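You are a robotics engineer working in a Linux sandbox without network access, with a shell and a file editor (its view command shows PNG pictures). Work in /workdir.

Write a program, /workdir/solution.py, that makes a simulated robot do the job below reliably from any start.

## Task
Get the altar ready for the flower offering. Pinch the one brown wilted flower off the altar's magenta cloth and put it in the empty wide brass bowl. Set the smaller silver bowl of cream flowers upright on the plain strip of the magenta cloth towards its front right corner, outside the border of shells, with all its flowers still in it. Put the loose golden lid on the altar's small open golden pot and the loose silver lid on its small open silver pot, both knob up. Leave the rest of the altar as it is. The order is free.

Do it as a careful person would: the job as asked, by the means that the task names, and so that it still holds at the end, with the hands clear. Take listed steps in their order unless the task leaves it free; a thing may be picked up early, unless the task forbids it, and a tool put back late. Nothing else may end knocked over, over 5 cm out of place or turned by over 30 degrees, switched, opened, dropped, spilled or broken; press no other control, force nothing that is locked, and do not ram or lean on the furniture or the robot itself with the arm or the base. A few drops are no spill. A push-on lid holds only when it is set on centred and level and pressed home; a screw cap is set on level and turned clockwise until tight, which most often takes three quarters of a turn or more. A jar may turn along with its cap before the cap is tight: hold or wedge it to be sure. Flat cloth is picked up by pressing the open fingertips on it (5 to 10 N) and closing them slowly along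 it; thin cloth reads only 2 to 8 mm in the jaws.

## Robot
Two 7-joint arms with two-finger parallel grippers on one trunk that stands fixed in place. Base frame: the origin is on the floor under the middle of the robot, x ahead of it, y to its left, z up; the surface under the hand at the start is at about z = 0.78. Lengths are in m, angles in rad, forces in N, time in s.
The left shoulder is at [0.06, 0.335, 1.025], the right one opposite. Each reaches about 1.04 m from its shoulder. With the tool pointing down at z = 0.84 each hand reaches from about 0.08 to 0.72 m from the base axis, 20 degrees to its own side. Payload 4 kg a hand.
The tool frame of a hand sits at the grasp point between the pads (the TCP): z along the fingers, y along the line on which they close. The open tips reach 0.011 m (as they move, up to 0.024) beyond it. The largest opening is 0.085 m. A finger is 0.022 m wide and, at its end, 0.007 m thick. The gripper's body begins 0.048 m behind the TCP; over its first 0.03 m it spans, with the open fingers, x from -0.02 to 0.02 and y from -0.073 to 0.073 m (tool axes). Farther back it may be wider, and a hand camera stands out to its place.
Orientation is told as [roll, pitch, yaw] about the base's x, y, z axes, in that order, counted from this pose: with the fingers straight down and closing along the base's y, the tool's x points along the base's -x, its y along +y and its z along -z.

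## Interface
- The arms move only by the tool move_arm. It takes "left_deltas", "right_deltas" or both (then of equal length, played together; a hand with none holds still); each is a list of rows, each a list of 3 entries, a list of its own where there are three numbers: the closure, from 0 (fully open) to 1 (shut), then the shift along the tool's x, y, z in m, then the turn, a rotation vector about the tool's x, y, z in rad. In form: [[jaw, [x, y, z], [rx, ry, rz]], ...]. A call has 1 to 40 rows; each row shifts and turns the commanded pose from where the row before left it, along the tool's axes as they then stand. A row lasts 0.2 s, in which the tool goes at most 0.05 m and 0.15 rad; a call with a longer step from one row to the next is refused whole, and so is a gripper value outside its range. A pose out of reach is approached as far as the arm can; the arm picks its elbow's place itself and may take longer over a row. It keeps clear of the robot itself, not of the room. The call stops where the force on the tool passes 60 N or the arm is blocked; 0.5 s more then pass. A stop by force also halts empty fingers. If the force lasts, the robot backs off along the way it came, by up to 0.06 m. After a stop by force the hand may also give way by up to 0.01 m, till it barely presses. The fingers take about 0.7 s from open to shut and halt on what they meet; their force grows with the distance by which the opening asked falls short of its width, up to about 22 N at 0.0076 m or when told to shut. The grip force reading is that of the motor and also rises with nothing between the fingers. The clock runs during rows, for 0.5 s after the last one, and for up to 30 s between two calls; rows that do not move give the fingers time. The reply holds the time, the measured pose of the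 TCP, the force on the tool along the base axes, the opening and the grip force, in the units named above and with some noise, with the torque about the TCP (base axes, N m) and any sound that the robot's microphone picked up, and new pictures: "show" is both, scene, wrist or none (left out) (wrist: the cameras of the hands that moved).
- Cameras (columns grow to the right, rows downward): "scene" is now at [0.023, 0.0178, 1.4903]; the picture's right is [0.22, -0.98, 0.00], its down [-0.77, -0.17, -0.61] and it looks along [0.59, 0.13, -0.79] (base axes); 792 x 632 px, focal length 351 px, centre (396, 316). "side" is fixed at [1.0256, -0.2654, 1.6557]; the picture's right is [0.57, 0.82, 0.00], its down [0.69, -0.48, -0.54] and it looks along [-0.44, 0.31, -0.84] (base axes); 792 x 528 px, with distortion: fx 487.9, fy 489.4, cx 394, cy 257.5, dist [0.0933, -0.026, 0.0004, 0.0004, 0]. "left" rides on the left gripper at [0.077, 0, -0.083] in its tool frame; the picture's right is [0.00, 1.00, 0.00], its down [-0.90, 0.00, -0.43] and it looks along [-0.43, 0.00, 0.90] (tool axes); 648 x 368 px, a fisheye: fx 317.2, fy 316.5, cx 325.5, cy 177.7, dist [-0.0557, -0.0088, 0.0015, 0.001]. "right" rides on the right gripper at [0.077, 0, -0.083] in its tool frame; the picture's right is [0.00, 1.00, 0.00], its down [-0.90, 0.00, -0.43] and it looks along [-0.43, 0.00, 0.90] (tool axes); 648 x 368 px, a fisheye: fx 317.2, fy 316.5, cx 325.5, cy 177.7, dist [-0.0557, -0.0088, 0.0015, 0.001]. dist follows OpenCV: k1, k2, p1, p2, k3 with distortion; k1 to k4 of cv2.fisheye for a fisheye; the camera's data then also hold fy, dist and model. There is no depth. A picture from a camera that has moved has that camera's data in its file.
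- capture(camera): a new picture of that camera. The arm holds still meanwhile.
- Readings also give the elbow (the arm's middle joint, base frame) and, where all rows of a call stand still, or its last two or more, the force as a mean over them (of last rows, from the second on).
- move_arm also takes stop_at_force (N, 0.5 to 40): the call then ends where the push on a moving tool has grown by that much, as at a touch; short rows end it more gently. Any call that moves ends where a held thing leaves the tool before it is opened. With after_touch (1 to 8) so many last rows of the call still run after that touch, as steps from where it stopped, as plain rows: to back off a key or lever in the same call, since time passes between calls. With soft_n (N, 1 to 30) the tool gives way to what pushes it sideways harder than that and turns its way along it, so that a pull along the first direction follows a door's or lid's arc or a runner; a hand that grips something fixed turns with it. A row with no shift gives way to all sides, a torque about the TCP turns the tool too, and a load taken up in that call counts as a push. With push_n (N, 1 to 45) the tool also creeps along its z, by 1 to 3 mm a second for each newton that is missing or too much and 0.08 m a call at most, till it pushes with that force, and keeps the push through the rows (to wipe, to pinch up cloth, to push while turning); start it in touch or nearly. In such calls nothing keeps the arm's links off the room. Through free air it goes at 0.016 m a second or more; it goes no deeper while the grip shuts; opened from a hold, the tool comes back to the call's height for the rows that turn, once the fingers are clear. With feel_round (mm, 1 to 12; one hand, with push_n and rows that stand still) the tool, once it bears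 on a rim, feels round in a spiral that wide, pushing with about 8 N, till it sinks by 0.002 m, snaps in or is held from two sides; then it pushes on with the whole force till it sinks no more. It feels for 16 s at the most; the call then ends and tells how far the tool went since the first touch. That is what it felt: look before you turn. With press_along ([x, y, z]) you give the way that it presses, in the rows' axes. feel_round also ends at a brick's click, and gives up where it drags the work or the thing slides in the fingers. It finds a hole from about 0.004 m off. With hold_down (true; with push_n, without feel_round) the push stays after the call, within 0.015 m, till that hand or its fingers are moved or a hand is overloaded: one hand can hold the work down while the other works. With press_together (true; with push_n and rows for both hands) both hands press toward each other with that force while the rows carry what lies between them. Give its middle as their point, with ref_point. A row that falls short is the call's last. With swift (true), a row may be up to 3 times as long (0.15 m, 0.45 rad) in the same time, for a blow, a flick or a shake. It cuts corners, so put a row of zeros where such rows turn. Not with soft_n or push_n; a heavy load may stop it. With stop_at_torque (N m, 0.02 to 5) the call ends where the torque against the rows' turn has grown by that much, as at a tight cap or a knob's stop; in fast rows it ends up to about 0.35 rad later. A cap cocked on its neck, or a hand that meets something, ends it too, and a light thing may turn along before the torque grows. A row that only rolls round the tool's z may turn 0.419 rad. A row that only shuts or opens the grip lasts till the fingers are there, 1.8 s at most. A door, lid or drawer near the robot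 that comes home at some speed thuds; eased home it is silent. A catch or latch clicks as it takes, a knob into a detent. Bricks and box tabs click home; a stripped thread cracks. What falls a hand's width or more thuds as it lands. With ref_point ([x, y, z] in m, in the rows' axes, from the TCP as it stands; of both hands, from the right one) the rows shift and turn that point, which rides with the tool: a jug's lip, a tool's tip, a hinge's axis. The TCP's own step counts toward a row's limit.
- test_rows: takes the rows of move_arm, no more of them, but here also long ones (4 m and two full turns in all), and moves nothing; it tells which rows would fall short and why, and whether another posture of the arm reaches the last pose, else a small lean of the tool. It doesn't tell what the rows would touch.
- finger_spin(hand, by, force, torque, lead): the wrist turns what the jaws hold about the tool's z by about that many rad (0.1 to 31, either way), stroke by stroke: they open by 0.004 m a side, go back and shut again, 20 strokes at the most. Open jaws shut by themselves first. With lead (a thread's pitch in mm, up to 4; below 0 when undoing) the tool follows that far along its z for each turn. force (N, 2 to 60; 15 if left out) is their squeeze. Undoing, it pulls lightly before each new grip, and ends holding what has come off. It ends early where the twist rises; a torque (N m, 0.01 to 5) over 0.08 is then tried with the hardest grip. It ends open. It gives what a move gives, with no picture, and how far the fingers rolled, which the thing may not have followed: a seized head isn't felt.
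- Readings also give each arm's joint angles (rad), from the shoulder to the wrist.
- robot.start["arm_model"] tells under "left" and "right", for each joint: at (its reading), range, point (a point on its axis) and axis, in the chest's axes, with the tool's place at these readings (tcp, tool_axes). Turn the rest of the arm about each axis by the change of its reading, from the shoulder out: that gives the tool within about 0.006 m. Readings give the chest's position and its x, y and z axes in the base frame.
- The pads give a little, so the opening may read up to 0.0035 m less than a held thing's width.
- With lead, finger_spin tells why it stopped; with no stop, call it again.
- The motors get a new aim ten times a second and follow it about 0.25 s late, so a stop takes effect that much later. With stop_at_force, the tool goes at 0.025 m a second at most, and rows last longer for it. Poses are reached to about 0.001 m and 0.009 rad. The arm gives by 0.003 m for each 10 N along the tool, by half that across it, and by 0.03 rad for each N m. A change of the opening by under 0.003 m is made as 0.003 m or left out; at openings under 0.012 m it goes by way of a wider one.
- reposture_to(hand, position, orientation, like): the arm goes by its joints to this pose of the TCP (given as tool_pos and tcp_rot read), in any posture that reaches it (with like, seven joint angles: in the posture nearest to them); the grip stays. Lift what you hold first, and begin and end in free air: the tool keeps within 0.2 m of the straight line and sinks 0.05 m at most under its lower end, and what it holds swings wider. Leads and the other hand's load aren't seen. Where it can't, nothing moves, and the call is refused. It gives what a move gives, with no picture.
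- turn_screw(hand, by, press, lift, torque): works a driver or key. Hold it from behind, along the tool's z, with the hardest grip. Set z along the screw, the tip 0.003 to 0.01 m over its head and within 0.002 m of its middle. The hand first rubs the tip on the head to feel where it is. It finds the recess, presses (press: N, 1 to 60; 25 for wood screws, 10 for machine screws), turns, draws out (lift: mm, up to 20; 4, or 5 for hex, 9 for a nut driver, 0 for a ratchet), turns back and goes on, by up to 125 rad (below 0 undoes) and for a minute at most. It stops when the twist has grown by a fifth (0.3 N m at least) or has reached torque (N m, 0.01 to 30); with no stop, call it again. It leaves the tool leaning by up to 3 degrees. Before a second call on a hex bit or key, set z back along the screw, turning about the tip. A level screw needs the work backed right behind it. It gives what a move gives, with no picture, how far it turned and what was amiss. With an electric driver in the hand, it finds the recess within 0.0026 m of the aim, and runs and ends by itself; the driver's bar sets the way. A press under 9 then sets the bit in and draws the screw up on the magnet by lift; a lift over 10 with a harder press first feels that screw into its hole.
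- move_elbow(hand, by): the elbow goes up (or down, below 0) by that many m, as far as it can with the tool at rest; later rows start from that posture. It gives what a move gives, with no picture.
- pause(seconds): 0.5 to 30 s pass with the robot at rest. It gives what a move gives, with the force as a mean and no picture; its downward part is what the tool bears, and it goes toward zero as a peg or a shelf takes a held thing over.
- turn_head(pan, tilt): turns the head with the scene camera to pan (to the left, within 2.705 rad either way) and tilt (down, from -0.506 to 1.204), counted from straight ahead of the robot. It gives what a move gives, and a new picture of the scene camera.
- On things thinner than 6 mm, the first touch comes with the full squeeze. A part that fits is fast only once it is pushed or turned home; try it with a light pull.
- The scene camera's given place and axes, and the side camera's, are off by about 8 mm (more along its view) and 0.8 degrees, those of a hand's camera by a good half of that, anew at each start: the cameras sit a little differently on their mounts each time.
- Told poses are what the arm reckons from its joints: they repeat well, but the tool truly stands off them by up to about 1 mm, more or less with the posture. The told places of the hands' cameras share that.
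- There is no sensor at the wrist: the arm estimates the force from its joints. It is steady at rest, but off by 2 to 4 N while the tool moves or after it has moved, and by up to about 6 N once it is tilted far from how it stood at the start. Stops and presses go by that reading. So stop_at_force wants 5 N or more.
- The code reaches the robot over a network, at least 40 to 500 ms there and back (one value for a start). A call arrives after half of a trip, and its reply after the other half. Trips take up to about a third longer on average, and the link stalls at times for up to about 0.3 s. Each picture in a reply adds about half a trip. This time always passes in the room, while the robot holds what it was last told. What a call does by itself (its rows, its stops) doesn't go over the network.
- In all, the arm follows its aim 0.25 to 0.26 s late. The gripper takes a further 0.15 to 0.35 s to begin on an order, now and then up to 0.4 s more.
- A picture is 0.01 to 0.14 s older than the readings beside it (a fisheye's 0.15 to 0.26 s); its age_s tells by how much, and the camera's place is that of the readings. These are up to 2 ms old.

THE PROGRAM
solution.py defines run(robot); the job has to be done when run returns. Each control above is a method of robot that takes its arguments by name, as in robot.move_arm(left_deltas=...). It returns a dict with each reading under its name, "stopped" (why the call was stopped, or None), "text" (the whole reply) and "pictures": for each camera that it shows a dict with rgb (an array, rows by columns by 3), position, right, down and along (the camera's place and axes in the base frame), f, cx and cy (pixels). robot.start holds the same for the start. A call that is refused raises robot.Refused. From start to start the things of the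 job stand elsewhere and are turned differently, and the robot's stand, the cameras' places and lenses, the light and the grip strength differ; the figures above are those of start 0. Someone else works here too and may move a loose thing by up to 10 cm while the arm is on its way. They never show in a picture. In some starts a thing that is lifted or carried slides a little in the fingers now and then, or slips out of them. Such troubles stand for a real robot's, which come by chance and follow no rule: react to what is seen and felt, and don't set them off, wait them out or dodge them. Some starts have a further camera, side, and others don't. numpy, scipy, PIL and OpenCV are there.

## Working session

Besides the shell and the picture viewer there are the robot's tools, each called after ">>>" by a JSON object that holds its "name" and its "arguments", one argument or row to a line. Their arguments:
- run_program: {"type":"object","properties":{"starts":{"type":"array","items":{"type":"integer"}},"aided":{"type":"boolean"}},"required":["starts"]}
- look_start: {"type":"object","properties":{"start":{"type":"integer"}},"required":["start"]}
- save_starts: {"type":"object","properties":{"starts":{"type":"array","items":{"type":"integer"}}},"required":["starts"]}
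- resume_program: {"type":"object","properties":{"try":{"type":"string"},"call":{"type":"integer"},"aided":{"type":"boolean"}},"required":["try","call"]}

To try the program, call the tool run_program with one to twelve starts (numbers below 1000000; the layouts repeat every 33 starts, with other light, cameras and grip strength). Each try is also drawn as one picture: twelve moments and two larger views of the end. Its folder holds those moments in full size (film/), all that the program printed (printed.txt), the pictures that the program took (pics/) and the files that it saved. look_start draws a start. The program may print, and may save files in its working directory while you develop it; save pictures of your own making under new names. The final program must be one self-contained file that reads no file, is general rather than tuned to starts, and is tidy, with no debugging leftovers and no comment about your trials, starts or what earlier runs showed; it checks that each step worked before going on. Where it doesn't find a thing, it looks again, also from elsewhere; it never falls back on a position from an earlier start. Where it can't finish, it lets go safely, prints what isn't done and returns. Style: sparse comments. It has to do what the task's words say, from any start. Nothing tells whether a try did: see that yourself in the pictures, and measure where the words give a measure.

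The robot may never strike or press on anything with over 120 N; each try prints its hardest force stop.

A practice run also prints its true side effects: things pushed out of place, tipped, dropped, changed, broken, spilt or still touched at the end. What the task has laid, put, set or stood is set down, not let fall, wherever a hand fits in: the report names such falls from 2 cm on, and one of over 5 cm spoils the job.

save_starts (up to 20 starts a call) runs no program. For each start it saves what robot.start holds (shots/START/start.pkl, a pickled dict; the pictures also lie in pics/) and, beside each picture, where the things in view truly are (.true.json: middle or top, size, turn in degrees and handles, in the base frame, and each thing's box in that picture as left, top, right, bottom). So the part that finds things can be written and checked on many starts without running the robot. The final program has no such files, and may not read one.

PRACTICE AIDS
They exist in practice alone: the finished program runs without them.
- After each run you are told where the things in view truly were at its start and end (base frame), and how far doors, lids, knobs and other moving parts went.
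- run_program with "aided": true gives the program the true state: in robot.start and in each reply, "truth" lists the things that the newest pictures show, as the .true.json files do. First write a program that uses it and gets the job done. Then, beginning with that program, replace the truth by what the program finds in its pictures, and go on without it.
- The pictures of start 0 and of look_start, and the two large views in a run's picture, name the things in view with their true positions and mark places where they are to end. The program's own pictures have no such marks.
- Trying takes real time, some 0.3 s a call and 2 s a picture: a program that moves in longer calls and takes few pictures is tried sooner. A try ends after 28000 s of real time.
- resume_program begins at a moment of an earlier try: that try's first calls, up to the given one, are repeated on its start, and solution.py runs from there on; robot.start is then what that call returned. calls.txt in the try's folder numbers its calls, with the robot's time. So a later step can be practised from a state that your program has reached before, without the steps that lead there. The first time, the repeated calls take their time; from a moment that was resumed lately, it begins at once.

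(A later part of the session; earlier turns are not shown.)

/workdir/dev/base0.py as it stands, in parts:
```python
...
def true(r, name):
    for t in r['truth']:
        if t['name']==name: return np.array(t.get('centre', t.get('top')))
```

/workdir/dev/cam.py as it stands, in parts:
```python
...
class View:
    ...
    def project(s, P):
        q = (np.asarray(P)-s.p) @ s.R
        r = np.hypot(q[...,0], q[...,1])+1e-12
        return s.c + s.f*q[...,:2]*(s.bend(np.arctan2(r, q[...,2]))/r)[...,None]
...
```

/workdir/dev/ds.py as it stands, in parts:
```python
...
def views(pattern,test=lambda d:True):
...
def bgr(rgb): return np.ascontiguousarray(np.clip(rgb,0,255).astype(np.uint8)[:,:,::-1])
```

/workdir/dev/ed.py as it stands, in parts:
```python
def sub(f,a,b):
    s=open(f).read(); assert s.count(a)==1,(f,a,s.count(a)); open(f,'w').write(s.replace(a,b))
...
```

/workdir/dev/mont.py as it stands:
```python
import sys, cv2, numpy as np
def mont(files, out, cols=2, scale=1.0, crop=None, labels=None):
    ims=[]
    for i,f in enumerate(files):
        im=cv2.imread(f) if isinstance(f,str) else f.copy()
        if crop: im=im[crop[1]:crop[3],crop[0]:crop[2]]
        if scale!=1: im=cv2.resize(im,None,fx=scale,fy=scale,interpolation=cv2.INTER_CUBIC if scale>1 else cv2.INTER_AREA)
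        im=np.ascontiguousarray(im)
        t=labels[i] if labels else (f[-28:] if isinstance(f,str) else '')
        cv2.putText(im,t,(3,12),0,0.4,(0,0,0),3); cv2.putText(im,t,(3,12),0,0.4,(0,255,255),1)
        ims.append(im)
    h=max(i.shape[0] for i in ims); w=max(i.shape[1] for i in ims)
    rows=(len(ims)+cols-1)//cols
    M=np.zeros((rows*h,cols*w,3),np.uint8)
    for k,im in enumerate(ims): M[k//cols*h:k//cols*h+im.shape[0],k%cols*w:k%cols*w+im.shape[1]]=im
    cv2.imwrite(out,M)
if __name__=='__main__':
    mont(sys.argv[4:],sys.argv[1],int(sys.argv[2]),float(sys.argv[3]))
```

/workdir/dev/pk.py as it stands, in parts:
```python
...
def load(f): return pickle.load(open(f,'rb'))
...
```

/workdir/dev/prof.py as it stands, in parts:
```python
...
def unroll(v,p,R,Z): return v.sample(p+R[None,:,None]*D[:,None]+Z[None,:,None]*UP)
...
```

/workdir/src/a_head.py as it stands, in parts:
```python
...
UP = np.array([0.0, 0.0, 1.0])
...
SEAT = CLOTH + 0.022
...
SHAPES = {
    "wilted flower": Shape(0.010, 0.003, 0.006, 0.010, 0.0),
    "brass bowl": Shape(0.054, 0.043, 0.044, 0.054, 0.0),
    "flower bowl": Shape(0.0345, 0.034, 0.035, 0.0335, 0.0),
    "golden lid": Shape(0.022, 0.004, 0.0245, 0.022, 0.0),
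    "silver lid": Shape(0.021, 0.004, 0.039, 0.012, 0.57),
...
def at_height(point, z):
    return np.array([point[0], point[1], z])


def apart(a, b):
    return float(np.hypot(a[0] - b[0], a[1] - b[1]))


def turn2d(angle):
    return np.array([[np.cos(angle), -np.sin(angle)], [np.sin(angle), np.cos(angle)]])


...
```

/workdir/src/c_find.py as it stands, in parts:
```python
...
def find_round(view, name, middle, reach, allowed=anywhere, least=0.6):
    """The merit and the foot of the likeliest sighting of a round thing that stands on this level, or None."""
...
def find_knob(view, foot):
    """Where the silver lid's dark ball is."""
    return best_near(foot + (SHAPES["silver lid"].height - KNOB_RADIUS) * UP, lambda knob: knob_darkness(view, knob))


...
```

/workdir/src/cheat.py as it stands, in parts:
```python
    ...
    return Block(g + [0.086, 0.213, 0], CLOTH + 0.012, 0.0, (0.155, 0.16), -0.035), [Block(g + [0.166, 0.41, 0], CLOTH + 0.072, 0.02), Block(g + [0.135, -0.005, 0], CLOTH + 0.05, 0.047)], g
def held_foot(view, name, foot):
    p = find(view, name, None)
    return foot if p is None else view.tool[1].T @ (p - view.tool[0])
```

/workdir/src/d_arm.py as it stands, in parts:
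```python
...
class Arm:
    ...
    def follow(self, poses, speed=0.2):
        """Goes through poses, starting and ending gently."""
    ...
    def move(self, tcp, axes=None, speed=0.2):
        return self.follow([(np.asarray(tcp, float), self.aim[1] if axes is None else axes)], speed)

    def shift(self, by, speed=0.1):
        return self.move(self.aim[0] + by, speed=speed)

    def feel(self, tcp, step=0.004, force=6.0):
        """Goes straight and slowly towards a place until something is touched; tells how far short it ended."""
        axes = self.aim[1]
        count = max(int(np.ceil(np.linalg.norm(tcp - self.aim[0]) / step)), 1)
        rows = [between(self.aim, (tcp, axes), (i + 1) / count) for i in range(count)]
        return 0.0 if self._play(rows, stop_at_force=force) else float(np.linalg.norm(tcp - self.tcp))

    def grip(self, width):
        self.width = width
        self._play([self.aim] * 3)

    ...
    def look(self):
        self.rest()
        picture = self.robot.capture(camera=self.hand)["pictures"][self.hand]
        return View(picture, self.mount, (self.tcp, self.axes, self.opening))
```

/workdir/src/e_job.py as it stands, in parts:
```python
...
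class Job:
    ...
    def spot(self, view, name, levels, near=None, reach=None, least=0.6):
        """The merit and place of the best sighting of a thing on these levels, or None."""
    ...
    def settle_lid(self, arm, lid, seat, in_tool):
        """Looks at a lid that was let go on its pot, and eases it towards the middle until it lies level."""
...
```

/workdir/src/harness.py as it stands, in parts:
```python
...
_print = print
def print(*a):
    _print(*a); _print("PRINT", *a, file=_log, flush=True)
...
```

```bash
cd /workdir && cat dev/build.sh; echo ----; cat src/harness.py; echo ----; cat src/probe.py; echo ----; cat dev/ds.py; echo ---; cat dev/ed.py; echo ---; cat dev/lg.sh; echo ---; cat src/drop.py; ls runs/026_start148 runs/027_start148
```

```text
#!/bin/bash
cd /workdir; cat src/a_head.py src/b_view.py src/c_find.py src/d_arm.py src/e_job.py "$@" > solution.py; python3 -c "import solution"
----


# ================= development harness =================
import pickle as _pickle, inspect as _inspect, time as _time
_NAMES = {"wilted flower": "wilted jasmine flower", "brass bowl": "brass offering bowl", "flower bowl": "small flower bowl",
          "golden lid": "golden turmeric pot lid", "silver lid": "silver kumkum pot lid",
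          "golden pot": "golden turmeric pot", "silver pot": "silver kumkum pot"}
_S = dict(truth=None, n=0, calls=0, last={})
_log = open("log.txt", "w")
_print = print
def print(*a):
    _print(*a); _print("PRINT", *a, file=_log, flush=True)
def _where():
    return [f.function for f in _inspect.stack()[2:12] if f.function in dir(Job) + dir(Arm) and not f.function.startswith("_")]
class _Spy:
    def __init__(s, robot):
        s._r = robot; s.start = robot.start; s.Refused = robot.Refused
        s._see(robot.start)
    def _see(s, r):
        if r.get("truth") is None: return
        _S["truth"] = r["truth"]
        for t in r["truth"]:
            if t["name"] == "magenta cloth": _S["goal"] = np.array(t["top"])
            if t["name"] in _NAMES.values():
                v = (t["centre"], t["tilt"], t["foot_top_z"])
                if _S["last"].get(t["name"]) != v: _print("      T", t["name"], *v, file=_log)
                _S["last"][t["name"]] = v
    def __getattr__(s, k):
        def call(**kw):
            r = getattr(s._r, k)(**kw); _S["calls"] += 1
            h = "left" if "left_deltas" in kw else "right" if "right_deltas" in kw else kw.get("hand")
            if h and k != "test_rows":
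                extra = [l for l in r["text"].split("\n") if not l.startswith(("left_", "right_", "clock", "chest", "head", "left joints", "right joints"))]
                _print(_S["calls"], r["clock"], "<".join(_where()[:3]), h[0], len(kw.get(h + "_deltas", [])), r[h + "_tool_pos"], "w", r[h + "_opening"], "g", r[h + "_grip_force"],
                       "F", r[h + "_wrist_force"], "q", np.round(r[h + "_joint angles"], 1).tolist(), " | ".join(extra)[:170], file=_log, flush=True)
            s._see(r)
            return r
        return call
def _keep(view, hand):
    w = _where()
    _pickle.dump(dict(picture=view.picture, tool=view.tool, hand=hand, truth=_S["truth"], last=dict(_S["last"]), goal=_S.get("goal"), where=w, call=_S["calls"],
                      mount=_S.get(hand, np.zeros(6)), places=dict(_S["job"].places)), open("v%03d.pkl" % _S["n"], "wb"))
    _print("   VIEW", _S["n"], hand, "<".join(w[:3]), file=_log, flush=True)
    view.truth = _S["truth"]; _S["n"] += 1
    return view
_look, _head, _init, _run, _set_down = Arm.look, Job.head_view, Job.__init__, run, Job.set_down
def _look2(self):
    _S[self.hand] = self.mount
    return _keep(_look(self), self.hand)
def _init2(self, robot):
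    _S["job"] = self; _init(self, robot)
Arm.look, Job.__init__ = _look2, _init2
def _traced(f):
    def g(view, *a, **k):
        r = f(view, *a, **k)
        name = a[0] if isinstance(a[0], str) else "wilted flower"
        t = _S["last"].get(_NAMES.get(name))
        if f.__name__ == "held_foot": _print("     H", name, np.round(a[1] * 1000, 1), np.round(r * 1000, 1), file=_log)
        elif r: _print("     S", name, round(r[0], 2), np.round(r[1], 4), "err", t and np.round((r[1] - t[0])[:2] * 1000, 1), file=_log)
        elif "survey" not in _where(): _print("     S", name, None, file=_log)
        return r
    return g
find_round, find_flower, held_foot = _traced(find_round), _traced(find_flower), _traced(held_foot)
Job.head_view = lambda self, *a: _keep(_head(self, *a), "scene")
def run(robot):
    _run(_Spy(robot))
    _print("CPU", _time.process_time(), "mounts", np.round(_S["job"].left.mount * 1000, 1), np.round(_S["job"].right.mount * 1000, 1), file=_log, flush=True)
    L = {k: _S["last"].get(n) for k, n in _NAMES.items()}
    if all(L.values()):
        print("END", *[f"{m} off {apart(L[m + ' lid'][0], L[m + ' pot'][0]) * 1000:.0f} z {L[m + ' lid'][0][2]} tilt {L[m + ' lid'][1]};" for m in ("golden", "silver")],
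              f"flower off {apart(L['wilted flower'][0], L['brass bowl'][0]) * 1000:.0f}; bowl off {apart(L['flower bowl'][0], _S['goal']) * 1000:.0f} tilt {L['flower bowl'][1]}")

_petals = find_petals
def find_petals(view, middle, reach, *a, **k):
    r = _petals(view, middle, reach, *a, **k)
    t = _S["last"].get(_NAMES["wilted flower"])
    _print("     P", round(reach, 3), r and (round(float(r[0]), 2), t and np.round((r[1] - t[0])[:2] * 1000, 1)), file=_log)
    return r
----


import pickle as _pickle
def run(robot):
    left, right = Arm(robot, "left"), Arm(robot, "right")
    if left.tcp[0] < 0.5:
        right.move([0.4, -0.1, 1.125]); right.move([0.49, -0.085, 0.95], attitude(0.3, 0.3)); arm = right
    else:
        arm = left
    arm.rest()
    r = robot.capture(camera=arm.hand)
    _pickle.dump(dict(picture=r["pictures"][arm.hand], tool=(arm.tcp, arm.axes, arm.opening), truth=r["truth"], mount=np.zeros(6), where=[], hand=arm.hand), open("v000.pkl", "wb"))
    print(arm.tcp, np.round(arm.axes[:, 2], 3))
    for t in r["truth"]:
        if any(k in t["name"] for k in ("wilted", "kumkum pot", "brass offering")):
            print(t["name"], t["centre"], t["tilt"], t["foot_top_z"], t.get("size"))
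----
import sys,glob,pickle,os,numpy as np,cv2
sys.path.insert(0,'/workdir/dev')
from mont import mont
for _f in ('a_head','b_view','c_find','d_arm'):
    if os.path.exists(f'/workdir/src/{_f}.py'): exec(compile(open(f'/workdir/src/{_f}.py').read(),_f,'exec'))
NAMES = {"wilted flower": "wilted jasmine flower", "brass bowl": "brass offering bowl", "flower bowl": "small flower bowl",
          "golden lid": "golden turmeric pot lid", "silver lid": "silver kumkum pot lid",
          "golden pot": "golden turmeric pot", "silver pot": "silver kumkum pot"}
def views(pattern,test=lambda d:True):
    for run in sorted(sum([glob.glob('/workdir/runs/'+p) for p in pattern.split()],[])):
        final={}
        files=sorted(glob.glob(run+'/v*.pkl'))
        for f in files:
            d=pickle.load(open(f,'rb'))
            if not test(d): continue
            v=View(d['picture'],d['mount'],d['tool']); v.d=d; v.tag=run.split('/')[-1].replace('_start','s')+f[-8:-4]
            v.true={k:t for k,n in NAMES.items() for t in (d['truth'] or []) if t['name']==n}
            yield v
def foot(t): return at_height(t['centre'],t['foot_top_z'][0])
def bgr(rgb): return np.ascontiguousarray(np.clip(rgb,0,255).astype(np.uint8)[:,:,::-1])
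---
def sub(f,a,b):
    s=open(f).read(); assert s.count(a)==1,(f,a,s.count(a)); open(f,'w').write(s.replace(a,b))
def cut(f,a,b,new):
    s=open(f).read(); i=s.index(a); j=s.index(b,i) if b else len(s); open(f,'w').write(s[:i]+new+s[j:])
A,B,C,D,E,H=['/workdir/src/%s.py'%n for n in ('a_head','b_view','c_find','d_arm','e_job','harness')]
---
#!/bin/bash
# usage: lg.sh run from to : compact log lines between two call numbers
awk -v a=$2 -v b=$3 '/^[0-9]/{n=$1} n>=a&&n<=b' runs/$1/log.txt | sed -e 's/stopped in row \([0-9]*\) ([a-z]* hand): the force on the tool changed.*/TOUCH \1/' -e 's/ jasmine//;s/ turmeric//;s/ kumkum//;s/follow<//;s/, / /g' | { if [ -z "$4" ]; then sed 's/ q \[[^]]*\]//'; else cat; fi; }
---


# ===== emulated drops (development only) =====
_PENDING = ["wilted flower"]
_play0 = Arm._play
_rng = np.random.default_rng()
def _play_drop(self, poses, **options):
    if self.load and self.load.name in _PENDING and len(poses) > 10 and not options:
        _PENDING.remove(self.load.name)
        want = _rng.uniform(0.004, 0.05)
        gaps = [float(_S["job"].altar.distance(t + a @ self.load.foot)) for t, a in poses]
        k = next(i for i, g in enumerate(gaps) if g > want)
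        _play0(self, poses[:k] + [between(poses[k - 1], poses[k], (want - gaps[k - 1]) / (gaps[k] - gaps[k - 1]))])
        width = self.width
        self.grip(self.opening + 0.015)
        print("(emulated drop)", self.load.name, np.round(self.tcp, 3), round(want, 3))
        self.grip(width)
        self.halted = True
        return False
    return _play0(self, poses, **options)
Arm._play = _play_drop
runs/026_start148:
calls.txt
film.png
printed.txt
solution.py

runs/027_start148:
calls.txt
film
film.png
pics
printed.txt
solution.py
v000.pkl
```

```bash
cd /workdir && cat runs/027_start148/printed.txt; sed -n 112,150p runs/026_start148/calls.txt | cut -c1-200; ls runs | wc -l; ls runs/*/v000.pkl | wc -l; du -sh runs; cat > /tmp/p.py <<'E'
import sys; sys.path.insert(0,'/workdir/dev')
from ds import *
v=next(views('027_start148'))
t=v.true['silver lid']; print(t, v.true['silver pot'])
p=v.project(np.array(t['centre'])).astype(int)
im=bgr(v.rgb)
crop=cv2.resize(im[max(p[1]-90,0):p[1]+90,p[0]-130:p[0]+130],None,fx=4,fy=4,interpolation=cv2.INTER_CUBIC)
cv2.imwrite('/tmp/a.png',crop)
E
python3 /tmp/p.py
```

```text
[1.026  0.1642 0.9285] [ 0.851 -0.154 -0.503]
wilted jasmine flower [0.565, -0.136, 0.787] 0 [0.784, 0.79] [0.02, 0.02, 0.006]
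brass offering bowl [0.565, -0.135, 0.802] 0 [0.78, 0.824] [0.11, 0.107, 0.044]
silver kumkum pot lid [1.048, 0.16, 0.898] 5 [0.876, 0.92] [0.042, 0.042, 0.039]
silver kumkum pot [1.047, 0.16, 0.867] 0 [0.855, 0.88] [0.041, 0.039, 0.025]
112 203.4 s capture
113 206.7 s move_arm
114 208.0 s pause
115 208.3 s capture
116 213.2 s move_arm
117 214.5 s pause
118 214.8 s capture
119 216.4 s move_arm
120 218.3 s move_arm
121 220.3 s move_arm
122 227.8 s move_arm
123 229.1 s pause
124 229.3 s capture
125 231.9 s move_arm
126 233.1 s pause
127 234.5 s move_arm
128 238.1 s move_arm
129 240.6 s move_arm
130 243.0 s move_arm
131 244.3 s move_arm
132 245.6 s pause
133 245.8 s capture
134 247.6 s move_arm
135 251.2 s move_arm
136 252.4 s pause
137 252.7 s capture
138 254.2 s move_arm
139 257.4 s move_arm
140 259.2 s move_arm
141 263.1 s move_arm
142 264.3 s pause
143 264.6 s capture
144 266.9 s move_arm
145 268.2 s pause
146 269.6 s move_arm
147 270.7 s move_arm
148 273.3 s move_arm
149 275.6 s move_arm
150 277.0 s move_arm
76
52
1.4G	runs
{'name': 'silver kumkum pot lid', 'centre': [1.048, 0.16, 0.898], 'size': [0.042, 0.042, 0.039], 'yaw': 136.0, 'tilt': 5, 'foot_top_z': [0.876, 0.92]} {'name': 'silver kumkum pot', 'centre': [1.047, 0.16, 0.867], 'size': [0.041, 0.039, 0.025], 'yaw': -95.0, 'tilt': 0, 'foot_top_z': [0.855, 0.88]}
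```

View /tmp/a.png

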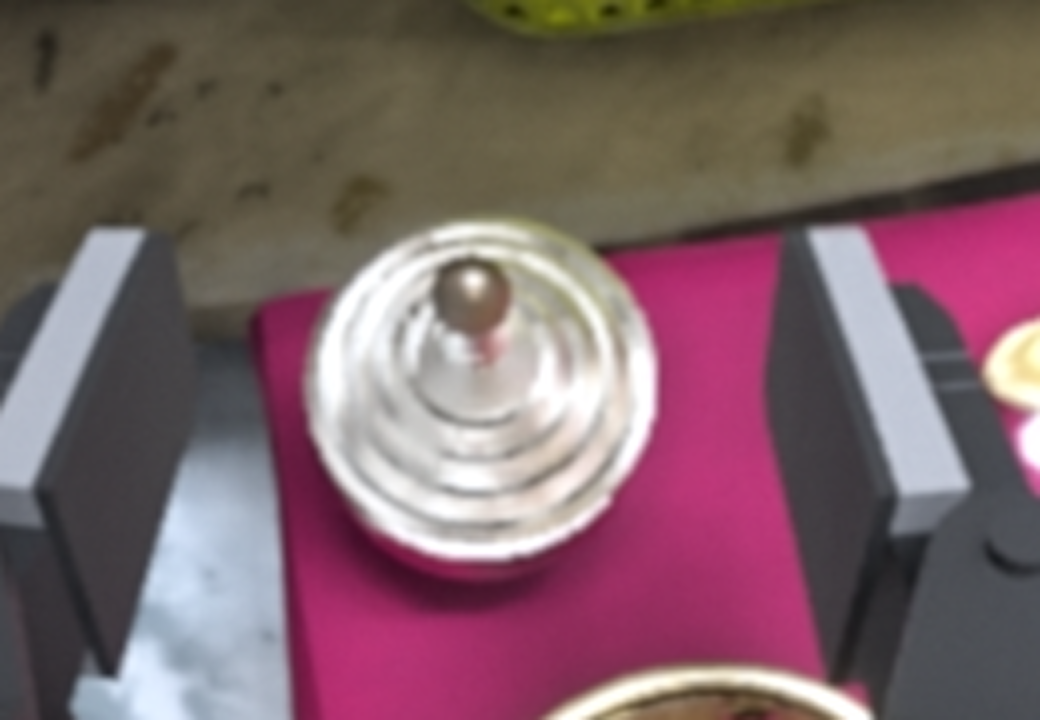

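```bash
cd /workdir && cat > /tmp/p.py <<'E'
import sys; sys.path.insert(0,'/workdir/dev')
from ds import *
import json
v=next(views('027_start148'))
t=v.true['silver lid']
s=find_round(v,'silver lid',at_height(t['centre'],SEAT),0.014,least=0.36)
k=find_knob(v,s[1]); print(s,k,(k-s[1])*1000, v.position)
for d in sorted(glob.glob('/workdir/shots/*'),key=lambda p:int(p.split('/')[-1]))[:33]:
    got={}
    for f in glob.glob(d+'/pics/*.true.json'):
        j=json.load(open(f))
        for t in (j if isinstance(j,list) else j.get('things',[])):
            got[t['name']]=t
    p=got.get('silver kumkum pot'); g=got.get('golden turmeric pot')
    f=lambda p: p and (p['centre'][:2], round(apart(p['centre'],(0.06,0.335)),3))
    print(d.split('/')[-1], f(p), f(g))
print()
for v in views('*',lambda d:'settle_lid' in d['where']):
    t=v.true.get('silver lid')
    if not t or abs(t['foot_top_z'][0]-0.876)>0.01 or apart(t['centre'],v.tool[0])>0.04: continue
    s=find_round(v,'silver lid',at_height(t['centre'],SEAT),0.014,least=0.36)
    if not s: print(v.tag,None); continue
    k=find_knob(v,s[1]); h=np.arctan2(v.tool[1][1,0],v.tool[1][0,0])
    print(v.tag,'hand',round(np.arccos(-v.tool[1][2,2]),2),'tilt',t['tilt'],t['centre'][2],'knob-foot',np.round((k-s[1])[:2]@turn2d(h)*1000,1),'foot err',np.round((s[1]-t['centre'])[:2]@turn2d(h)*1000,1))
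E
python3 /tmp/p.py
```

```text
(np.float64(0.8713556365875955), array([1.051  , 0.16515, 0.877  ])) [1.0516 0.1649 0.912 ] [ 0.6  -0.25 35.  ] [0.994  0.1703 1.0372]
0 ([0.861, 0.171], 0.818) ([0.76, 0.149], 0.724)
1 ([0.848, 0.146], 0.81) ([0.742, 0.17], 0.702)
2 ([0.848, 0.096], 0.823) ([0.749, 0.114], 0.724)
3 ([0.859, 0.117], 0.828) ([0.76, 0.116], 0.733)
4 ([0.822, 0.12], 0.792) ([0.71, 0.107], 0.689)
5 ([0.873, 0.153], 0.833) ([0.805, 0.158], 0.766)
6 ([0.831, 0.161], 0.79) ([0.721, 0.169], 0.682)
7 ([0.803, 0.211], 0.753) ([0.711, 0.196], 0.666)
8 ([0.848, 0.146], 0.81) ([0.724, 0.172], 0.684)
9 ([0.842, 0.222], 0.79) ([0.744, 0.207], 0.696)
10 ([0.816, 0.144], 0.78) ([0.748, 0.16], 0.71)
11 ([0.828, 0.223], 0.776) ([0.744, 0.205], 0.696)
12 ([0.837, 0.218], 0.786) ([0.76, 0.199], 0.713)
13 ([0.836, 0.15], 0.798) ([0.708, 0.155], 0.673)
14 ([0.848, 0.196], 0.8) ([0.762, 0.226], 0.71)
15 ([1.003, 0.142], 0.963) ([0.73, 0.166], 0.691)
16 ([1.046, 0.16], 1.001) ([0.783, 0.167], 0.742)
17 ([0.85, 0.17], 0.807) ([0.775, 0.148], 0.739)
18 ([0.867, 0.099], 0.841) ([0.78, 0.103], 0.756)
19 ([0.845, 0.159], 0.804) ([0.714, 0.172], 0.674)
20 ([0.841, 0.164], 0.8) ([0.76, 0.149], 0.724)
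21 ([0.867, 0.201], 0.818) ([0.748, 0.219], 0.698)
22 ([0.825, 0.152], 0.787) ([0.76, 0.149], 0.724)
23 ([0.848, 0.196], 0.8) ([0.762, 0.214], 0.712)
24 ([0.913, 0.152], 0.872) ([0.792, 0.146], 0.756)
25 ([0.805, 0.213], 0.755) ([0.729, 0.202], 0.682)
26 ([0.825, 0.149], 0.787) ([0.76, 0.149], 0.724)
27 ([0.866, 0.171], 0.823) ([0.76, 0.149], 0.724)
28 ([0.824, 0.167], 0.782) ([0.703, 0.153], 0.668)
29 ([0.848, 0.096], 0.823) ([0.712, 0.117], 0.687)
30 ([0.824, 0.203], 0.775) ([0.727, 0.218], 0.677)
31 ([0.848, 0.146], 0.81) ([0.76, 0.149], 0.724)
32 ([0.848, 0.196], 0.8) ([0.752, 0.22], 0.701)

013s11v023 hand 0.4 tilt 0 0.896 knob-foot [0.4 0.2] foot err [ 0.2 -0.6]
013s15v023 hand 0.86 tilt 0 0.896 knob-foot [0.1 0.4] foot err [0.5 0.5]
013s16v023 hand 1.03 tilt 5 0.898 knob-foot [ 1.9 -0.1] foot err [-1.1  2.8]
013s16v024 hand 1.04 tilt 0 0.896 knob-foot [ 0.3 -0.1] foot err [-0.8  2. ]
013s25v023 hand 0.4 tilt 0 0.896 knob-foot [ 0.  -0.1] foot err [-0.7 -0.5]
013s3v023 hand 0.42 tilt 0 0.896 knob-foot [ 0.3 -0.1] foot err [-0.7 -0.2]
013s7v033 hand 0.4 tilt 0 0.896 knob-foot [-0.4  0.2] foot err [-0.4 -1.1]
022s10v023 hand 0.4 tilt 0 0.896 knob-foot [-0.1  0.2] foot err [-0.3  0.5]
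022s12v028 hand 0.4 tilt 0 0.896 knob-foot [-0.2  0.1] foot err [0.4 0.2]
022s15v048 hand 0.86 tilt 0 0.896 knob-foot [-0.6  0. ] foot err [1.1 0.4]
022s24v023 hand 0.55 tilt 0 0.896 knob-foot [0.4 0.1] foot err [-1.  1.]
022s3v023 hand 0.42 tilt 0 0.896 knob-foot [-0.1 -0.3] foot err [-0.3  0.1]
022s6v026 hand 0.4 tilt 0 0.896 knob-foot [ 0.1 -0.4] foot err [-1.   0.4]
022s7v023 hand 0.4 tilt 0 0.896 knob-foot [ 0.5 -0.1] foot err [-0.7 -0.7]
022s8v023 hand 0.4 tilt 0 0.896 knob-foot [0.1 0.4] foot err [0.5 1. ]
023s14v044 hand 0.4 tilt 0 0.896 knob-foot [ 0.3 -0.3] foot err [-1.4  1.5]
023s17v027 hand 0.4 tilt 0 0.896 knob-foot [ 1.1 -0.2] foot err [0. 0.]
023s18v051 hand 0.46 tilt 0 0.896 knob-foot [0.5 0.2] foot err [-0.6  1.9]
023s19v027 hand 0.4 tilt 0 0.896 knob-foot [-0.4 -0.1] foot err [-0.2 -0.2]
023s20v028 hand 0.4 tilt 0 0.896 knob-foot [0.1 0.4] foot err [ 0.  -0.9]
023s21v064 hand 0.4 tilt 0 0.896 knob-foot [-0.2 -0.2] foot err [ 0. -1.]
024s22v027 hand 0.4 tilt 0 0.896 knob-foot [-0.1  0.4] foot err [-0.4 -0.2]
024s23v033 hand 0.4 tilt 0 0.896 knob-foot [0.1 0.3] foot err [-0.1 -0.4]
024s26v029 hand 0.4 tilt 0 0.896 knob-foot [0.1 0.4] foot err [-1.4 -0.1]
024s27v029 hand 0.4 tilt 0 0.896 knob-foot [-0.1 -0.2] foot err [-0.1 -0.9]
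024s28v037 hand 0.4 tilt 0 0.896 knob-foot [0.4 0.1] foot err [-0.2 -0.4]
024s29v030 hand 0.4 tilt 0 0.896 knob-foot [0.2 0.2] foot err [-0.6  0.1]
```

```bash
cd /workdir && cat > /tmp/p.py <<'E'
import sys; sys.path.insert(0,'/workdir/dev')
from ds import *
ims=[]
for v in [*views('027_start148'),*views('013_start16 013_start15 023_start17 022_start15',lambda d:'settle_lid' in d['where'])]:
    t=v.true.get('silver lid')
    if not t or abs(t['foot_top_z'][0]-0.876)>0.01 or apart(t['centre'],v.tool[0])>0.04: continue
    s=find_round(v,'silver lid',at_height(t['centre'],SEAT),0.014,least=0.36)
    k=find_knob(v,s[1])
    p=v.project(s[1]+0.004*UP).astype(int); R=60; S=4
    crop=cv2.resize(bgr(v.rgb)[p[1]-R:p[1]+R,p[0]-R:p[0]+R],None,fx=S,fy=S,interpolation=cv2.INTER_CUBIC)
    a=np.linspace(0,2*np.pi,36)
    def dots(P,c):
        for q in (v.project(P)-(p-R)+0.5)*S-0.5: cv2.circle(crop,tuple(np.round(q).astype(int)),1,c,-1)
    dots(s[1]+np.column_stack([0.021*np.cos(a),0.021*np.sin(a),0*a+0.004]),(0,255,0))
    dots(s[1]+np.column_stack([0.012*np.cos(a),0.012*np.sin(a),0*a+0.004+0.57*0.009]),(0,255,0))
    ac=np.linalg.svd((k-v.position)[None])[2][1:]
    dots(k+0.004*np.column_stack([np.cos(a[::2]),np.sin(a[::2])])@ac,(255,0,0))
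    cv2.putText(crop,f"{v.tag} t{t['tilt']}",(5,15),0,0.5,(0,255,255),1)
    ims.append(crop)
cv2.imwrite('/tmp/a.png',np.vstack([np.hstack(ims[:3]),np.hstack(ims[3:6])]))
E
python3 /tmp/p.py
```

```text
(no output)
```

View /tmp/a.png

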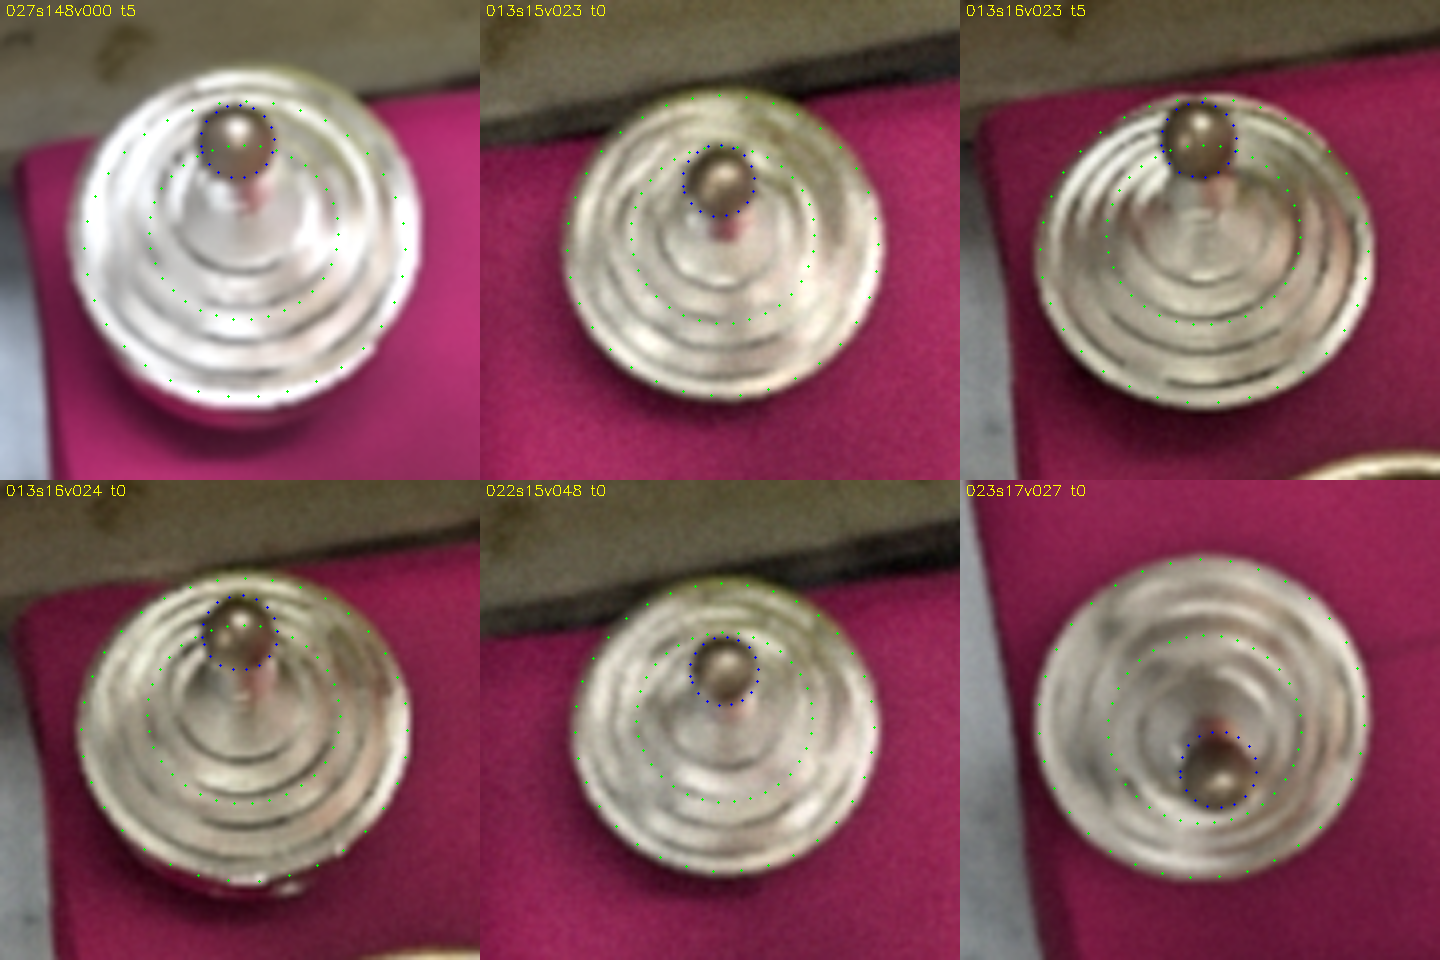

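```bash
cd /workdir && cat > /tmp/e.py <<'E'
import sys; sys.path.insert(0,'/workdir/dev')
from ed import *
sub(C,'''def held_foot(view''','''def outline_middle(view, name, foot):
    """The foot under the middle of a bright thing's outline, which need not be quite round or level."""
    radii = SHAPES[name].radius + np.arange(-0.005, 0.007, 0.0002)
    rgb, _ = unroll(view, foot, radii, SHAPES[name].rim)
    slopes = ndimage.gaussian_filter1d(np.log(rgb[..., 1] + 20), 3, order=1, mode="nearest")
    edge = 1000 * (radii[np.argmin(slopes, axis=1)] - SHAPES[name].radius)
    angles = np.linspace(0, 2 * np.pi, len(edge), endpoint=False)
    waves = np.column_stack([wave(order * angles) for order in (1, 2, 0) for wave in (np.cos, np.sin)])[:, :5]
    fit = np.zeros(5)
    for loss in ("soft_l1", "cauchy"):
        fit = least_squares(lambda terms: np.append(waves @ terms - edge, terms[2:4]), fit, loss=loss, f_scale=0.3).x
    return foot + at_height(fit / 1000, 0.0)


def held_foot(view''')
E
python3 /tmp/e.py
cat > src/tiltexp.py <<'E'


# ===== off-centre set-downs (development only) =====
_settle = Job.settle_lid
def _settle2(self, arm, lid, seat, in_tool):
    rng = np.random.default_rng()
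    height = arm.tcp[2]
    for k in range(8):
        arm.shift(-0.012 * arm.axes[:, 2])
        view = arm.look()
        s = self.spot(view, lid, [SEAT])
        if s is None: return
        knob = find_knob(view, s[1]); foot = outline_middle(view, lid, s[1])
        arm.width = 0.024
        arm.move(at_height(knob - arm.axes @ in_tool, height), speed=0.05)
        arm.grip(0.0)
        a = rng.uniform(0, 2 * np.pi); off = rng.uniform(0.001, 0.004) * np.array([np.cos(a), np.sin(a), 0])
        ease = seat + off - foot
        _print("   OFF", np.round(off * 1000, 1), "was", np.round((foot - seat) * 1000, 1), "lean", np.round((knob - foot) * 1000, 1), file=_log)
        arm.follow([(arm.aim[0] + 0.004 * UP + share * ease, arm.aim[1]) for share in (0, 1)], 0.02)
        arm.feel(at_height(arm.aim[0], height), 0.001, 5.0)
        arm.grip(0.056)
    _settle(self, arm, lid, seat, in_tool)
Job.settle_lid = _settle2
Job.settle_lid.__name__ = "settle_lid"
_init3 = Job.__init__
def _init4(self, robot):
    _init3(self, robot); self.undone = self.undone[2:3]
Job.__init__ = _init4
E
cat > /tmp/q.py <<'E'
import sys; sys.path.insert(0,'/workdir/dev')
from ds import *
for v in views(sys.argv[1],lambda d:'cover' in d['where'] or not d['where']):
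    t=v.true.get('silver lid')
    if not t or abs(t['foot_top_z'][0]-0.876)>0.01 or apart(t['centre'],v.tool[0])>0.04 or v.tool[2]<0.04: continue
    s=find_round(v,'silver lid',at_height(t['centre'],SEAT),0.014,least=0.36)
    if not s: print(v.tag,None); continue
    k=find_knob(v,s[1]); h=np.arctan2(v.tool[1][1,0],v.tool[1][0,0]); m=outline_middle(v,'silver lid',s[1])
    f=lambda d: np.round(np.array(d)[:2]@turn2d(h)*1000,1)
    print(v.tag,'hand',round(np.arccos(-v.tool[1][2,2]),2),'tilt',t['tilt'],t['centre'][2],'old',f(k-s[1]),'new',f(k-m),round(apart(k,m)*1000,1))
E
python3 /tmp/q.py '*'; dev/build.sh src/harness.py src/tiltexp.py
```

```text
008s1v026 hand 0.36 tilt 5 0.898 old [ 1.8 -1.2] new [ 1.9 -1.2] 2.3
010s11v025 hand 0.4 tilt 5 0.898 old [1.2 2.8] new [1.1 2.8] 3.0
010s13v025 hand 0.4 tilt 0 0.896 old [ 0.6 -0.3] new [ 0.6 -0.2] 0.6
010s2v037 hand 0.4 tilt 0 0.896 old [-0.1  0.4] new [-0.2  0.4] 0.4
010s25v030 hand 0.4 tilt 6 0.898 old [1.6 2.5] new [1.6 2.4] 2.9
010s3v043 hand 0.42 tilt 0 0.896 old [0.1 0. ] new [0.2 0. ] 0.2
010s4v025 hand 0.4 tilt 0 0.896 old [ 0.3 -0.1] new [ 0.3 -0.1] 0.3
010s5v025 hand 0.44 tilt 5 0.898 old [-1.8 -2.1] new [-1.8 -2. ] 2.7
010s7v037 hand 0.4 tilt 0 0.896 old [-0.1 -0.2] new [-0.  -0.2] 0.2
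010s9v025 hand 0.41 tilt 5 0.898 old [-2.  -0.9] new [-2.  -0.8] 2.2
013s11v023 hand 0.4 tilt 0 0.896 old [0.4 0.2] new [0.4 0.3] 0.5
013s15v023 hand 0.86 tilt 0 0.896 old [0.1 0.4] new [-0.   0.5] 0.5
013s16v023 hand 1.03 tilt 5 0.898 old [ 1.9 -0.1] new [ 2.  -0.1] 2.0
013s16v024 hand 1.04 tilt 0 0.896 old [ 0.3 -0.1] new [-0.1 -0.1] 0.2
013s25v023 hand 0.4 tilt 0 0.896 old [ 0.  -0.1] new [ 0.  -0.2] 0.2
013s3v023 hand 0.42 tilt 0 0.896 old [ 0.3 -0.1] new [ 0.2 -0.1] 0.2
013s7v033 hand 0.4 tilt 0 0.896 old [-0.4  0.2] new [-0.3  0.2] 0.4
022s10v023 hand 0.4 tilt 0 0.896 old [-0.1  0.2] new [-0.1  0.3] 0.3
022s12v028 hand 0.4 tilt 0 0.896 old [-0.2  0.1] new [-0.1  0.1] 0.2
022s15v048 hand 0.86 tilt 0 0.896 old [-0.6  0. ] new [-0.6  0.2] 0.6
022s24v023 hand 0.55 tilt 0 0.896 old [0.4 0.1] new [0.4 0.1] 0.4
022s3v023 hand 0.42 tilt 0 0.896 old [-0.1 -0.3] new [-0.  -0.3] 0.3
022s6v026 hand 0.4 tilt 0 0.896 old [ 0.1 -0.4] new [ 0.1 -0.4] 0.4
022s7v023 hand 0.4 tilt 0 0.896 old [ 0.5 -0.1] new [ 0.5 -0.1] 0.5
022s8v023 hand 0.4 tilt 0 0.896 old [0.1 0.4] new [0.  0.4] 0.4
023s14v044 hand 0.4 tilt 0 0.896 old [ 0.3 -0.3] new [ 0.3 -0.3] 0.4
023s17v027 hand 0.4 tilt 0 0.896 old [ 1.1 -0.2] new [ 1.1 -0.2] 1.1
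023s18v051 hand 0.46 tilt 0 0.896 old [0.5 0.2] new [0.5 0.2] 0.5
023s19v027 hand 0.4 tilt 0 0.896 old [-0.4 -0.1] new [-0.3 -0.1] 0.3
023s20v028 hand 0.4 tilt 0 0.896 old [0.1 0.4] new [0.1 0.4] 0.4
023s21v064 hand 0.4 tilt 0 0.896 old [-0.2 -0.2] new [-0.1 -0.2] 0.3
024s22v027 hand 0.4 tilt 0 0.896 old [-0.1  0.4] new [-0.1  0.4] 0.4
024s23v033 hand 0.4 tilt 0 0.896 old [0.1 0.3] new [0.1 0.3] 0.3
024s26v029 hand 0.4 tilt 0 0.896 old [0.1 0.4] new [0.1 0.4] 0.4
024s27v029 hand 0.4 tilt 0 0.896 old [-0.1 -0.2] new [-0.1 -0.2] 0.2
024s28v037 hand 0.4 tilt 0 0.896 old [0.4 0.1] new [0.4 0.1] 0.4
024s29v030 hand 0.4 tilt 0 0.896 old [0.2 0.2] new [0.1 0.2] 0.2
027s148v000 hand 1.04 tilt 5 0.898 old [ 0.6 -0.1] new [-1.2  0. ] 1.2
```

>>> {"name": "run_program", "arguments": {
  "starts": [148,49,48,57],
  "aided": true
}}

```text
start 148: the program ran to its end; ended at 304 s after 163 calls; force stops 0; side effects: none; picture: runs/029_start148/film.png
truly, at the start (base frame, m): wilted jasmine flower middle [0.77, -0.241, 0.857], turned -90.0 degrees; brass offering bowl middle [0.565, -0.135, 0.802], turned -90.0 degrees; small flower bowl middle [0.67, -0.051, 0.797], turned -90.0 degrees; magenta cloth top [0.815, -0.263, 0.855], turned -92.0 degrees; golden turmeric pot lid middle [0.637, 0.027, 0.792], turned -115.0 degrees; golden turmeric pot middle [0.783, 0.167, 0.868], turned -36.0 degrees; silver kumkum pot lid middle [0.511, 0.244, 0.799], turned 92.0 degrees; silver kumkum pot middle [1.046, 0.16, 0.867], turned -96.0 degrees; white tube rack middle [0.567, -0.425, 0.9], turned -88.0 degrees; shallow white basket middle [0.567, -0.425, 0.953], turned -88.0 degrees; teaspoon middle [0.545, 0.035, 0.787], turned -82.0 degrees; cream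 jasmine flower middle [0.652, -0.051, 0.808], turned -24.0 degrees; cream jasmine flower middle [0.664, -0.069, 0.808], turned 13.0 degrees; cream jasmine flower middle [0.654, -0.059, 0.802], turned -178.0 degrees; cream jasmine flower middle [0.655, -0.052, 0.797], turned -56.0 degrees; cowrie shell middle [0.746, -0.173, 0.86], turned 92.0 degrees
truly, at the end (base frame, m): wilted jasmine flower middle [0.77, -0.241, 0.857], turned -90.0 degrees; brass offering bowl middle [0.565, -0.135, 0.802], turned -90.0 degrees; small flower bowl middle [0.67, -0.051, 0.797], turned -90.0 degrees; magenta cloth top [0.815, -0.263, 0.855], turned -92.0 degrees; golden turmeric pot lid middle [0.637, 0.027, 0.792], turned -115.0 degrees; golden turmeric pot middle [0.783, 0.167, 0.868], turned -36.0 degrees; silver kumkum pot lid middle [1.046, 0.159, 0.896], turned 147.0 degrees; silver kumkum pot middle [1.046, 0.158, 0.867], turned -98.0 degrees; white tube rack middle [0.567, -0.425, 0.9], turned -88.0 degrees; shallow white basket middle [0.567, -0.425, 0.953], turned -88.0 degrees; tamarind paste dish middle [0.56, 0.44, 0.787], turned -90.0 degrees; long cotton wick middle [0.587, 0.562, 0.84], turned -150.0 degrees; brass oil lamp middle [0.6, 0.57, 0.815], turned -150.0 degrees
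the silver lid is not where it was
The altar is ready.
END golden off 202 z 0.792 tilt 0; silver off 1 z 0.896 tilt 0; flower off 231; bowl off 257 tilt 0

start 49: the program ran to its end; ended at 277 s after 142 calls; force stops 0; side effects: none; picture: runs/029_start49/film.png
truly, at the start (base frame, m): wilted jasmine flower middle [0.77, -0.241, 0.857], turned -90.0 degrees; brass offering bowl middle [0.565, -0.135, 0.802], turned -90.0 degrees; small flower bowl middle [0.67, -0.051, 0.797], turned -90.0 degrees; magenta cloth top [0.815, -0.263, 0.855], turned -92.0 degrees; golden turmeric pot lid middle [0.637, 0.027, 0.792], turned -115.0 degrees; golden turmeric pot middle [0.783, 0.167, 0.868], turned -36.0 degrees; silver kumkum pot lid middle [0.511, 0.244, 0.799], turned 92.0 degrees; silver kumkum pot middle [1.046, 0.16, 0.867], turned -96.0 degrees; white tube rack middle [0.567, -0.425, 0.9], turned -88.0 degrees; shallow white basket middle [0.567, -0.425, 0.953], turned -88.0 degrees; teaspoon middle [0.545, 0.035, 0.787], turned -82.0 degrees; cowrie shell middle [0.758, 0.09, 0.86], turned 92.0 degrees; cowrie shell middle [0.756, 0.068, 0.859], turned 93.0 degrees; cream jasmine flower middle [0.665, -0.034, 0.808], turned 176.0 degrees; cream jasmine flower middle [0.652, -0.051, 0.808], turned -24.0 degrees; cowrie shell middle [0.757, 0.038, 0.86], turned -97.0 degrees
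truly, at the end (base frame, m): wilted jasmine flower middle [0.77, -0.241, 0.857], turned -90.0 degrees; brass offering bowl middle [0.565, -0.135, 0.802], turned -90.0 degrees; small flower bowl middle [0.67, -0.051, 0.797], turned -90.0 degrees; magenta cloth top [0.815, -0.263, 0.855], turned -92.0 degrees; golden turmeric pot lid middle [0.637, 0.027, 0.792], turned -115.0 degrees; golden turmeric pot middle [0.783, 0.167, 0.868], turned -36.0 degrees; silver kumkum pot lid middle [1.041, 0.16, 0.898], turned 147.0 degrees; silver kumkum pot middle [1.041, 0.161, 0.867], turned -94.0 degrees; white tube rack middle [0.567, -0.425, 0.9], turned -88.0 degrees; shallow white basket middle [0.567, -0.425, 0.953], turned -88.0 degrees; tamarind paste dish middle [0.56, 0.44, 0.787], turned -90.0 degrees; long cotton wick middle [0.587, 0.562, 0.84], turned -150.0 degrees; brass oil lamp middle [0.6, 0.57, 0.815], turned -150.0 degrees
The altar is ready.
END golden off 202 z 0.792 tilt 0; silver off 1 z 0.898 tilt 5; flower off 231; bowl off 257 tilt 0

start 48: the program ran to its end; ended at 249 s after 153 calls; force stops 0; side effects: none; picture: runs/029_start48/film.png
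truly, at the start (base frame, m): wilted jasmine flower middle [0.731, -0.254, 0.857], turned 85.0 degrees; brass offering bowl middle [0.515, -0.135, 0.802], turned -90.0 degrees; small flower bowl middle [0.62, -0.051, 0.797], turned -90.0 degrees; magenta cloth top [0.765, -0.263, 0.855], turned -92.0 degrees; golden turmeric pot lid middle [0.398, -0.054, 0.792], turned 64.0 degrees; golden turmeric pot middle [0.73, 0.166, 0.868], turned -123.0 degrees; silver kumkum pot lid middle [0.423, 0.349, 0.799], turned -73.0 degrees; silver kumkum pot middle [1.003, 0.142, 0.867], turned 79.0 degrees; white tube rack middle [0.517, -0.425, 0.9], turned -88.0 degrees; shallow white basket middle [0.517, -0.425, 0.953], turned -88.0 degrees; teaspoon middle [0.495, 0.035, 0.787], turned -82.0 degrees; cowrie shell middle [0.708, 0.09, 0.86], turned 92.0 degrees; cowrie shell middle [0.706, 0.068, 0.859], turned 93.0 degrees; tamarind paste dish middle [0.51, 0.44, 0.787], turned -90.0 degrees; oiled cotton wick middle [0.713, 0.257, 0.824], turned -54.0 degrees; cowrie shell middle [0.728, 0.096, 0.859], turned 1.0 degrees
truly, at the end (base frame, m): wilted jasmine flower middle [0.731, -0.254, 0.857], turned 85.0 degrees; brass offering bowl middle [0.515, -0.135, 0.802], turned -90.0 degrees; small flower bowl middle [0.62, -0.051, 0.797], turned -90.0 degrees; magenta cloth top [0.765, -0.263, 0.855], turned -92.0 degrees; golden turmeric pot lid middle [0.398, -0.054, 0.792], turned 64.0 degrees; golden turmeric pot middle [0.73, 0.166, 0.868], turned -123.0 degrees; silver kumkum pot lid middle [1.001, 0.141, 0.896], turned -32.0 degrees; silver kumkum pot middle [1.0, 0.141, 0.867], turned 81.0 degrees; white tube rack middle [0.517, -0.425, 0.9], turned -88.0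 degrees; shallow white basket middle [0.517, -0.425, 0.953], turned -88.0 degrees; long cotton wick middle [0.537, 0.562, 0.84], turned -150.0 degrees; tamarind paste dish middle [0.51, 0.44, 0.787], turned -90.0 degrees; brass oil lamp middle [0.55, 0.57, 0.815], turned -150.0 degrees; soap paste dish middle [0.51, -0.628, 0.787], turned -90.0 degrees; steel water pot middle [0.635, -0.482, 0.813], turned -90.0 degrees
truly, parts that move: top left drawer unit drawer slides from 0 (shut) to 470 (open) mm: 0 at the start, 0 to 0 on the way, 0 at the end
The altar is ready.
END golden off 398 z 0.792 tilt 0; silver off 1 z 0.896 tilt 0; flower off 247; bowl off 257 tilt 0

start 57: the program ran to its end; ended at 264 s after 151 calls; force stops 0; side effects: none; picture: runs/029_start57/film.png
truly, at the start (base frame, m): wilted jasmine flower middle [0.778, -0.25, 0.857], turned -133.0 degrees; brass offering bowl middle [0.565, -0.135, 0.802], turned -90.0 degrees; small flower bowl middle [0.67, -0.051, 0.797], turned -90.0 degrees; magenta cloth top [0.815, -0.263, 0.855], turned -92.0 degrees; golden turmeric pot lid middle [0.534, 0.218, 0.792], turned 32.0 degrees; golden turmeric pot middle [0.792, 0.146, 0.868], turned -92.0 degrees; silver kumkum pot lid middle [0.362, 0.105, 0.799], turned -83.0 degrees; silver kumkum pot middle [0.913, 0.152, 0.867], turned -160.0 degrees; white tube rack middle [0.567, -0.425, 0.9], turned -88.0 degrees; shallow white basket middle [0.567, -0.425, 0.953], turned -88.0 degrees; teaspoon middle [0.545, 0.035, 0.787], turned -82.0 degrees; cowrie shell middle [0.746, -0.173, 0.86], turned 92.0 degrees; cream jasmine flower middle [0.652, -0.051, 0.808], turned -24.0 degrees; cream jasmine flower middle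 [0.664, -0.069, 0.808], turned 13.0 degrees; cream jasmine flower middle [0.654, -0.059, 0.802], turned -178.0 degrees; cowrie shell middle [0.748, -0.148, 0.859], turned 87.0 degrees
truly, at the end (base frame, m): wilted jasmine flower middle [0.778, -0.25, 0.857], turned -133.0 degrees; brass offering bowl middle [0.565, -0.135, 0.802], turned -90.0 degrees; small flower bowl middle [0.67, -0.051, 0.797], turned -90.0 degrees; magenta cloth top [0.815, -0.263, 0.855], turned -92.0 degrees; golden turmeric pot lid middle [0.534, 0.218, 0.792], turned 32.0 degrees; golden turmeric pot middle [0.792, 0.146, 0.868], turned -92.0 degrees; silver kumkum pot lid middle [0.913, 0.153, 0.896], turned -36.0 degrees; silver kumkum pot middle [0.912, 0.153, 0.867], turned -162.0 degrees; white tube rack middle [0.567, -0.425, 0.9], turned -88.0 degrees; shallow white basket middle [0.567, -0.425, 0.953], turned -88.0 degrees; tamarind paste dish middle [0.56, 0.44, 0.787], turned -90.0 degrees; long cotton wick middle [0.587, 0.562, 0.84], turned -150.0 degrees; brass oil lamp middle [0.6, 0.57, 0.815], turned -150.0 degrees
The altar is ready.
END golden off 268 z 0.792 tilt 0; silver off 1 z 0.896 tilt 0; flower off 242; bowl off 257 tilt 0
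```

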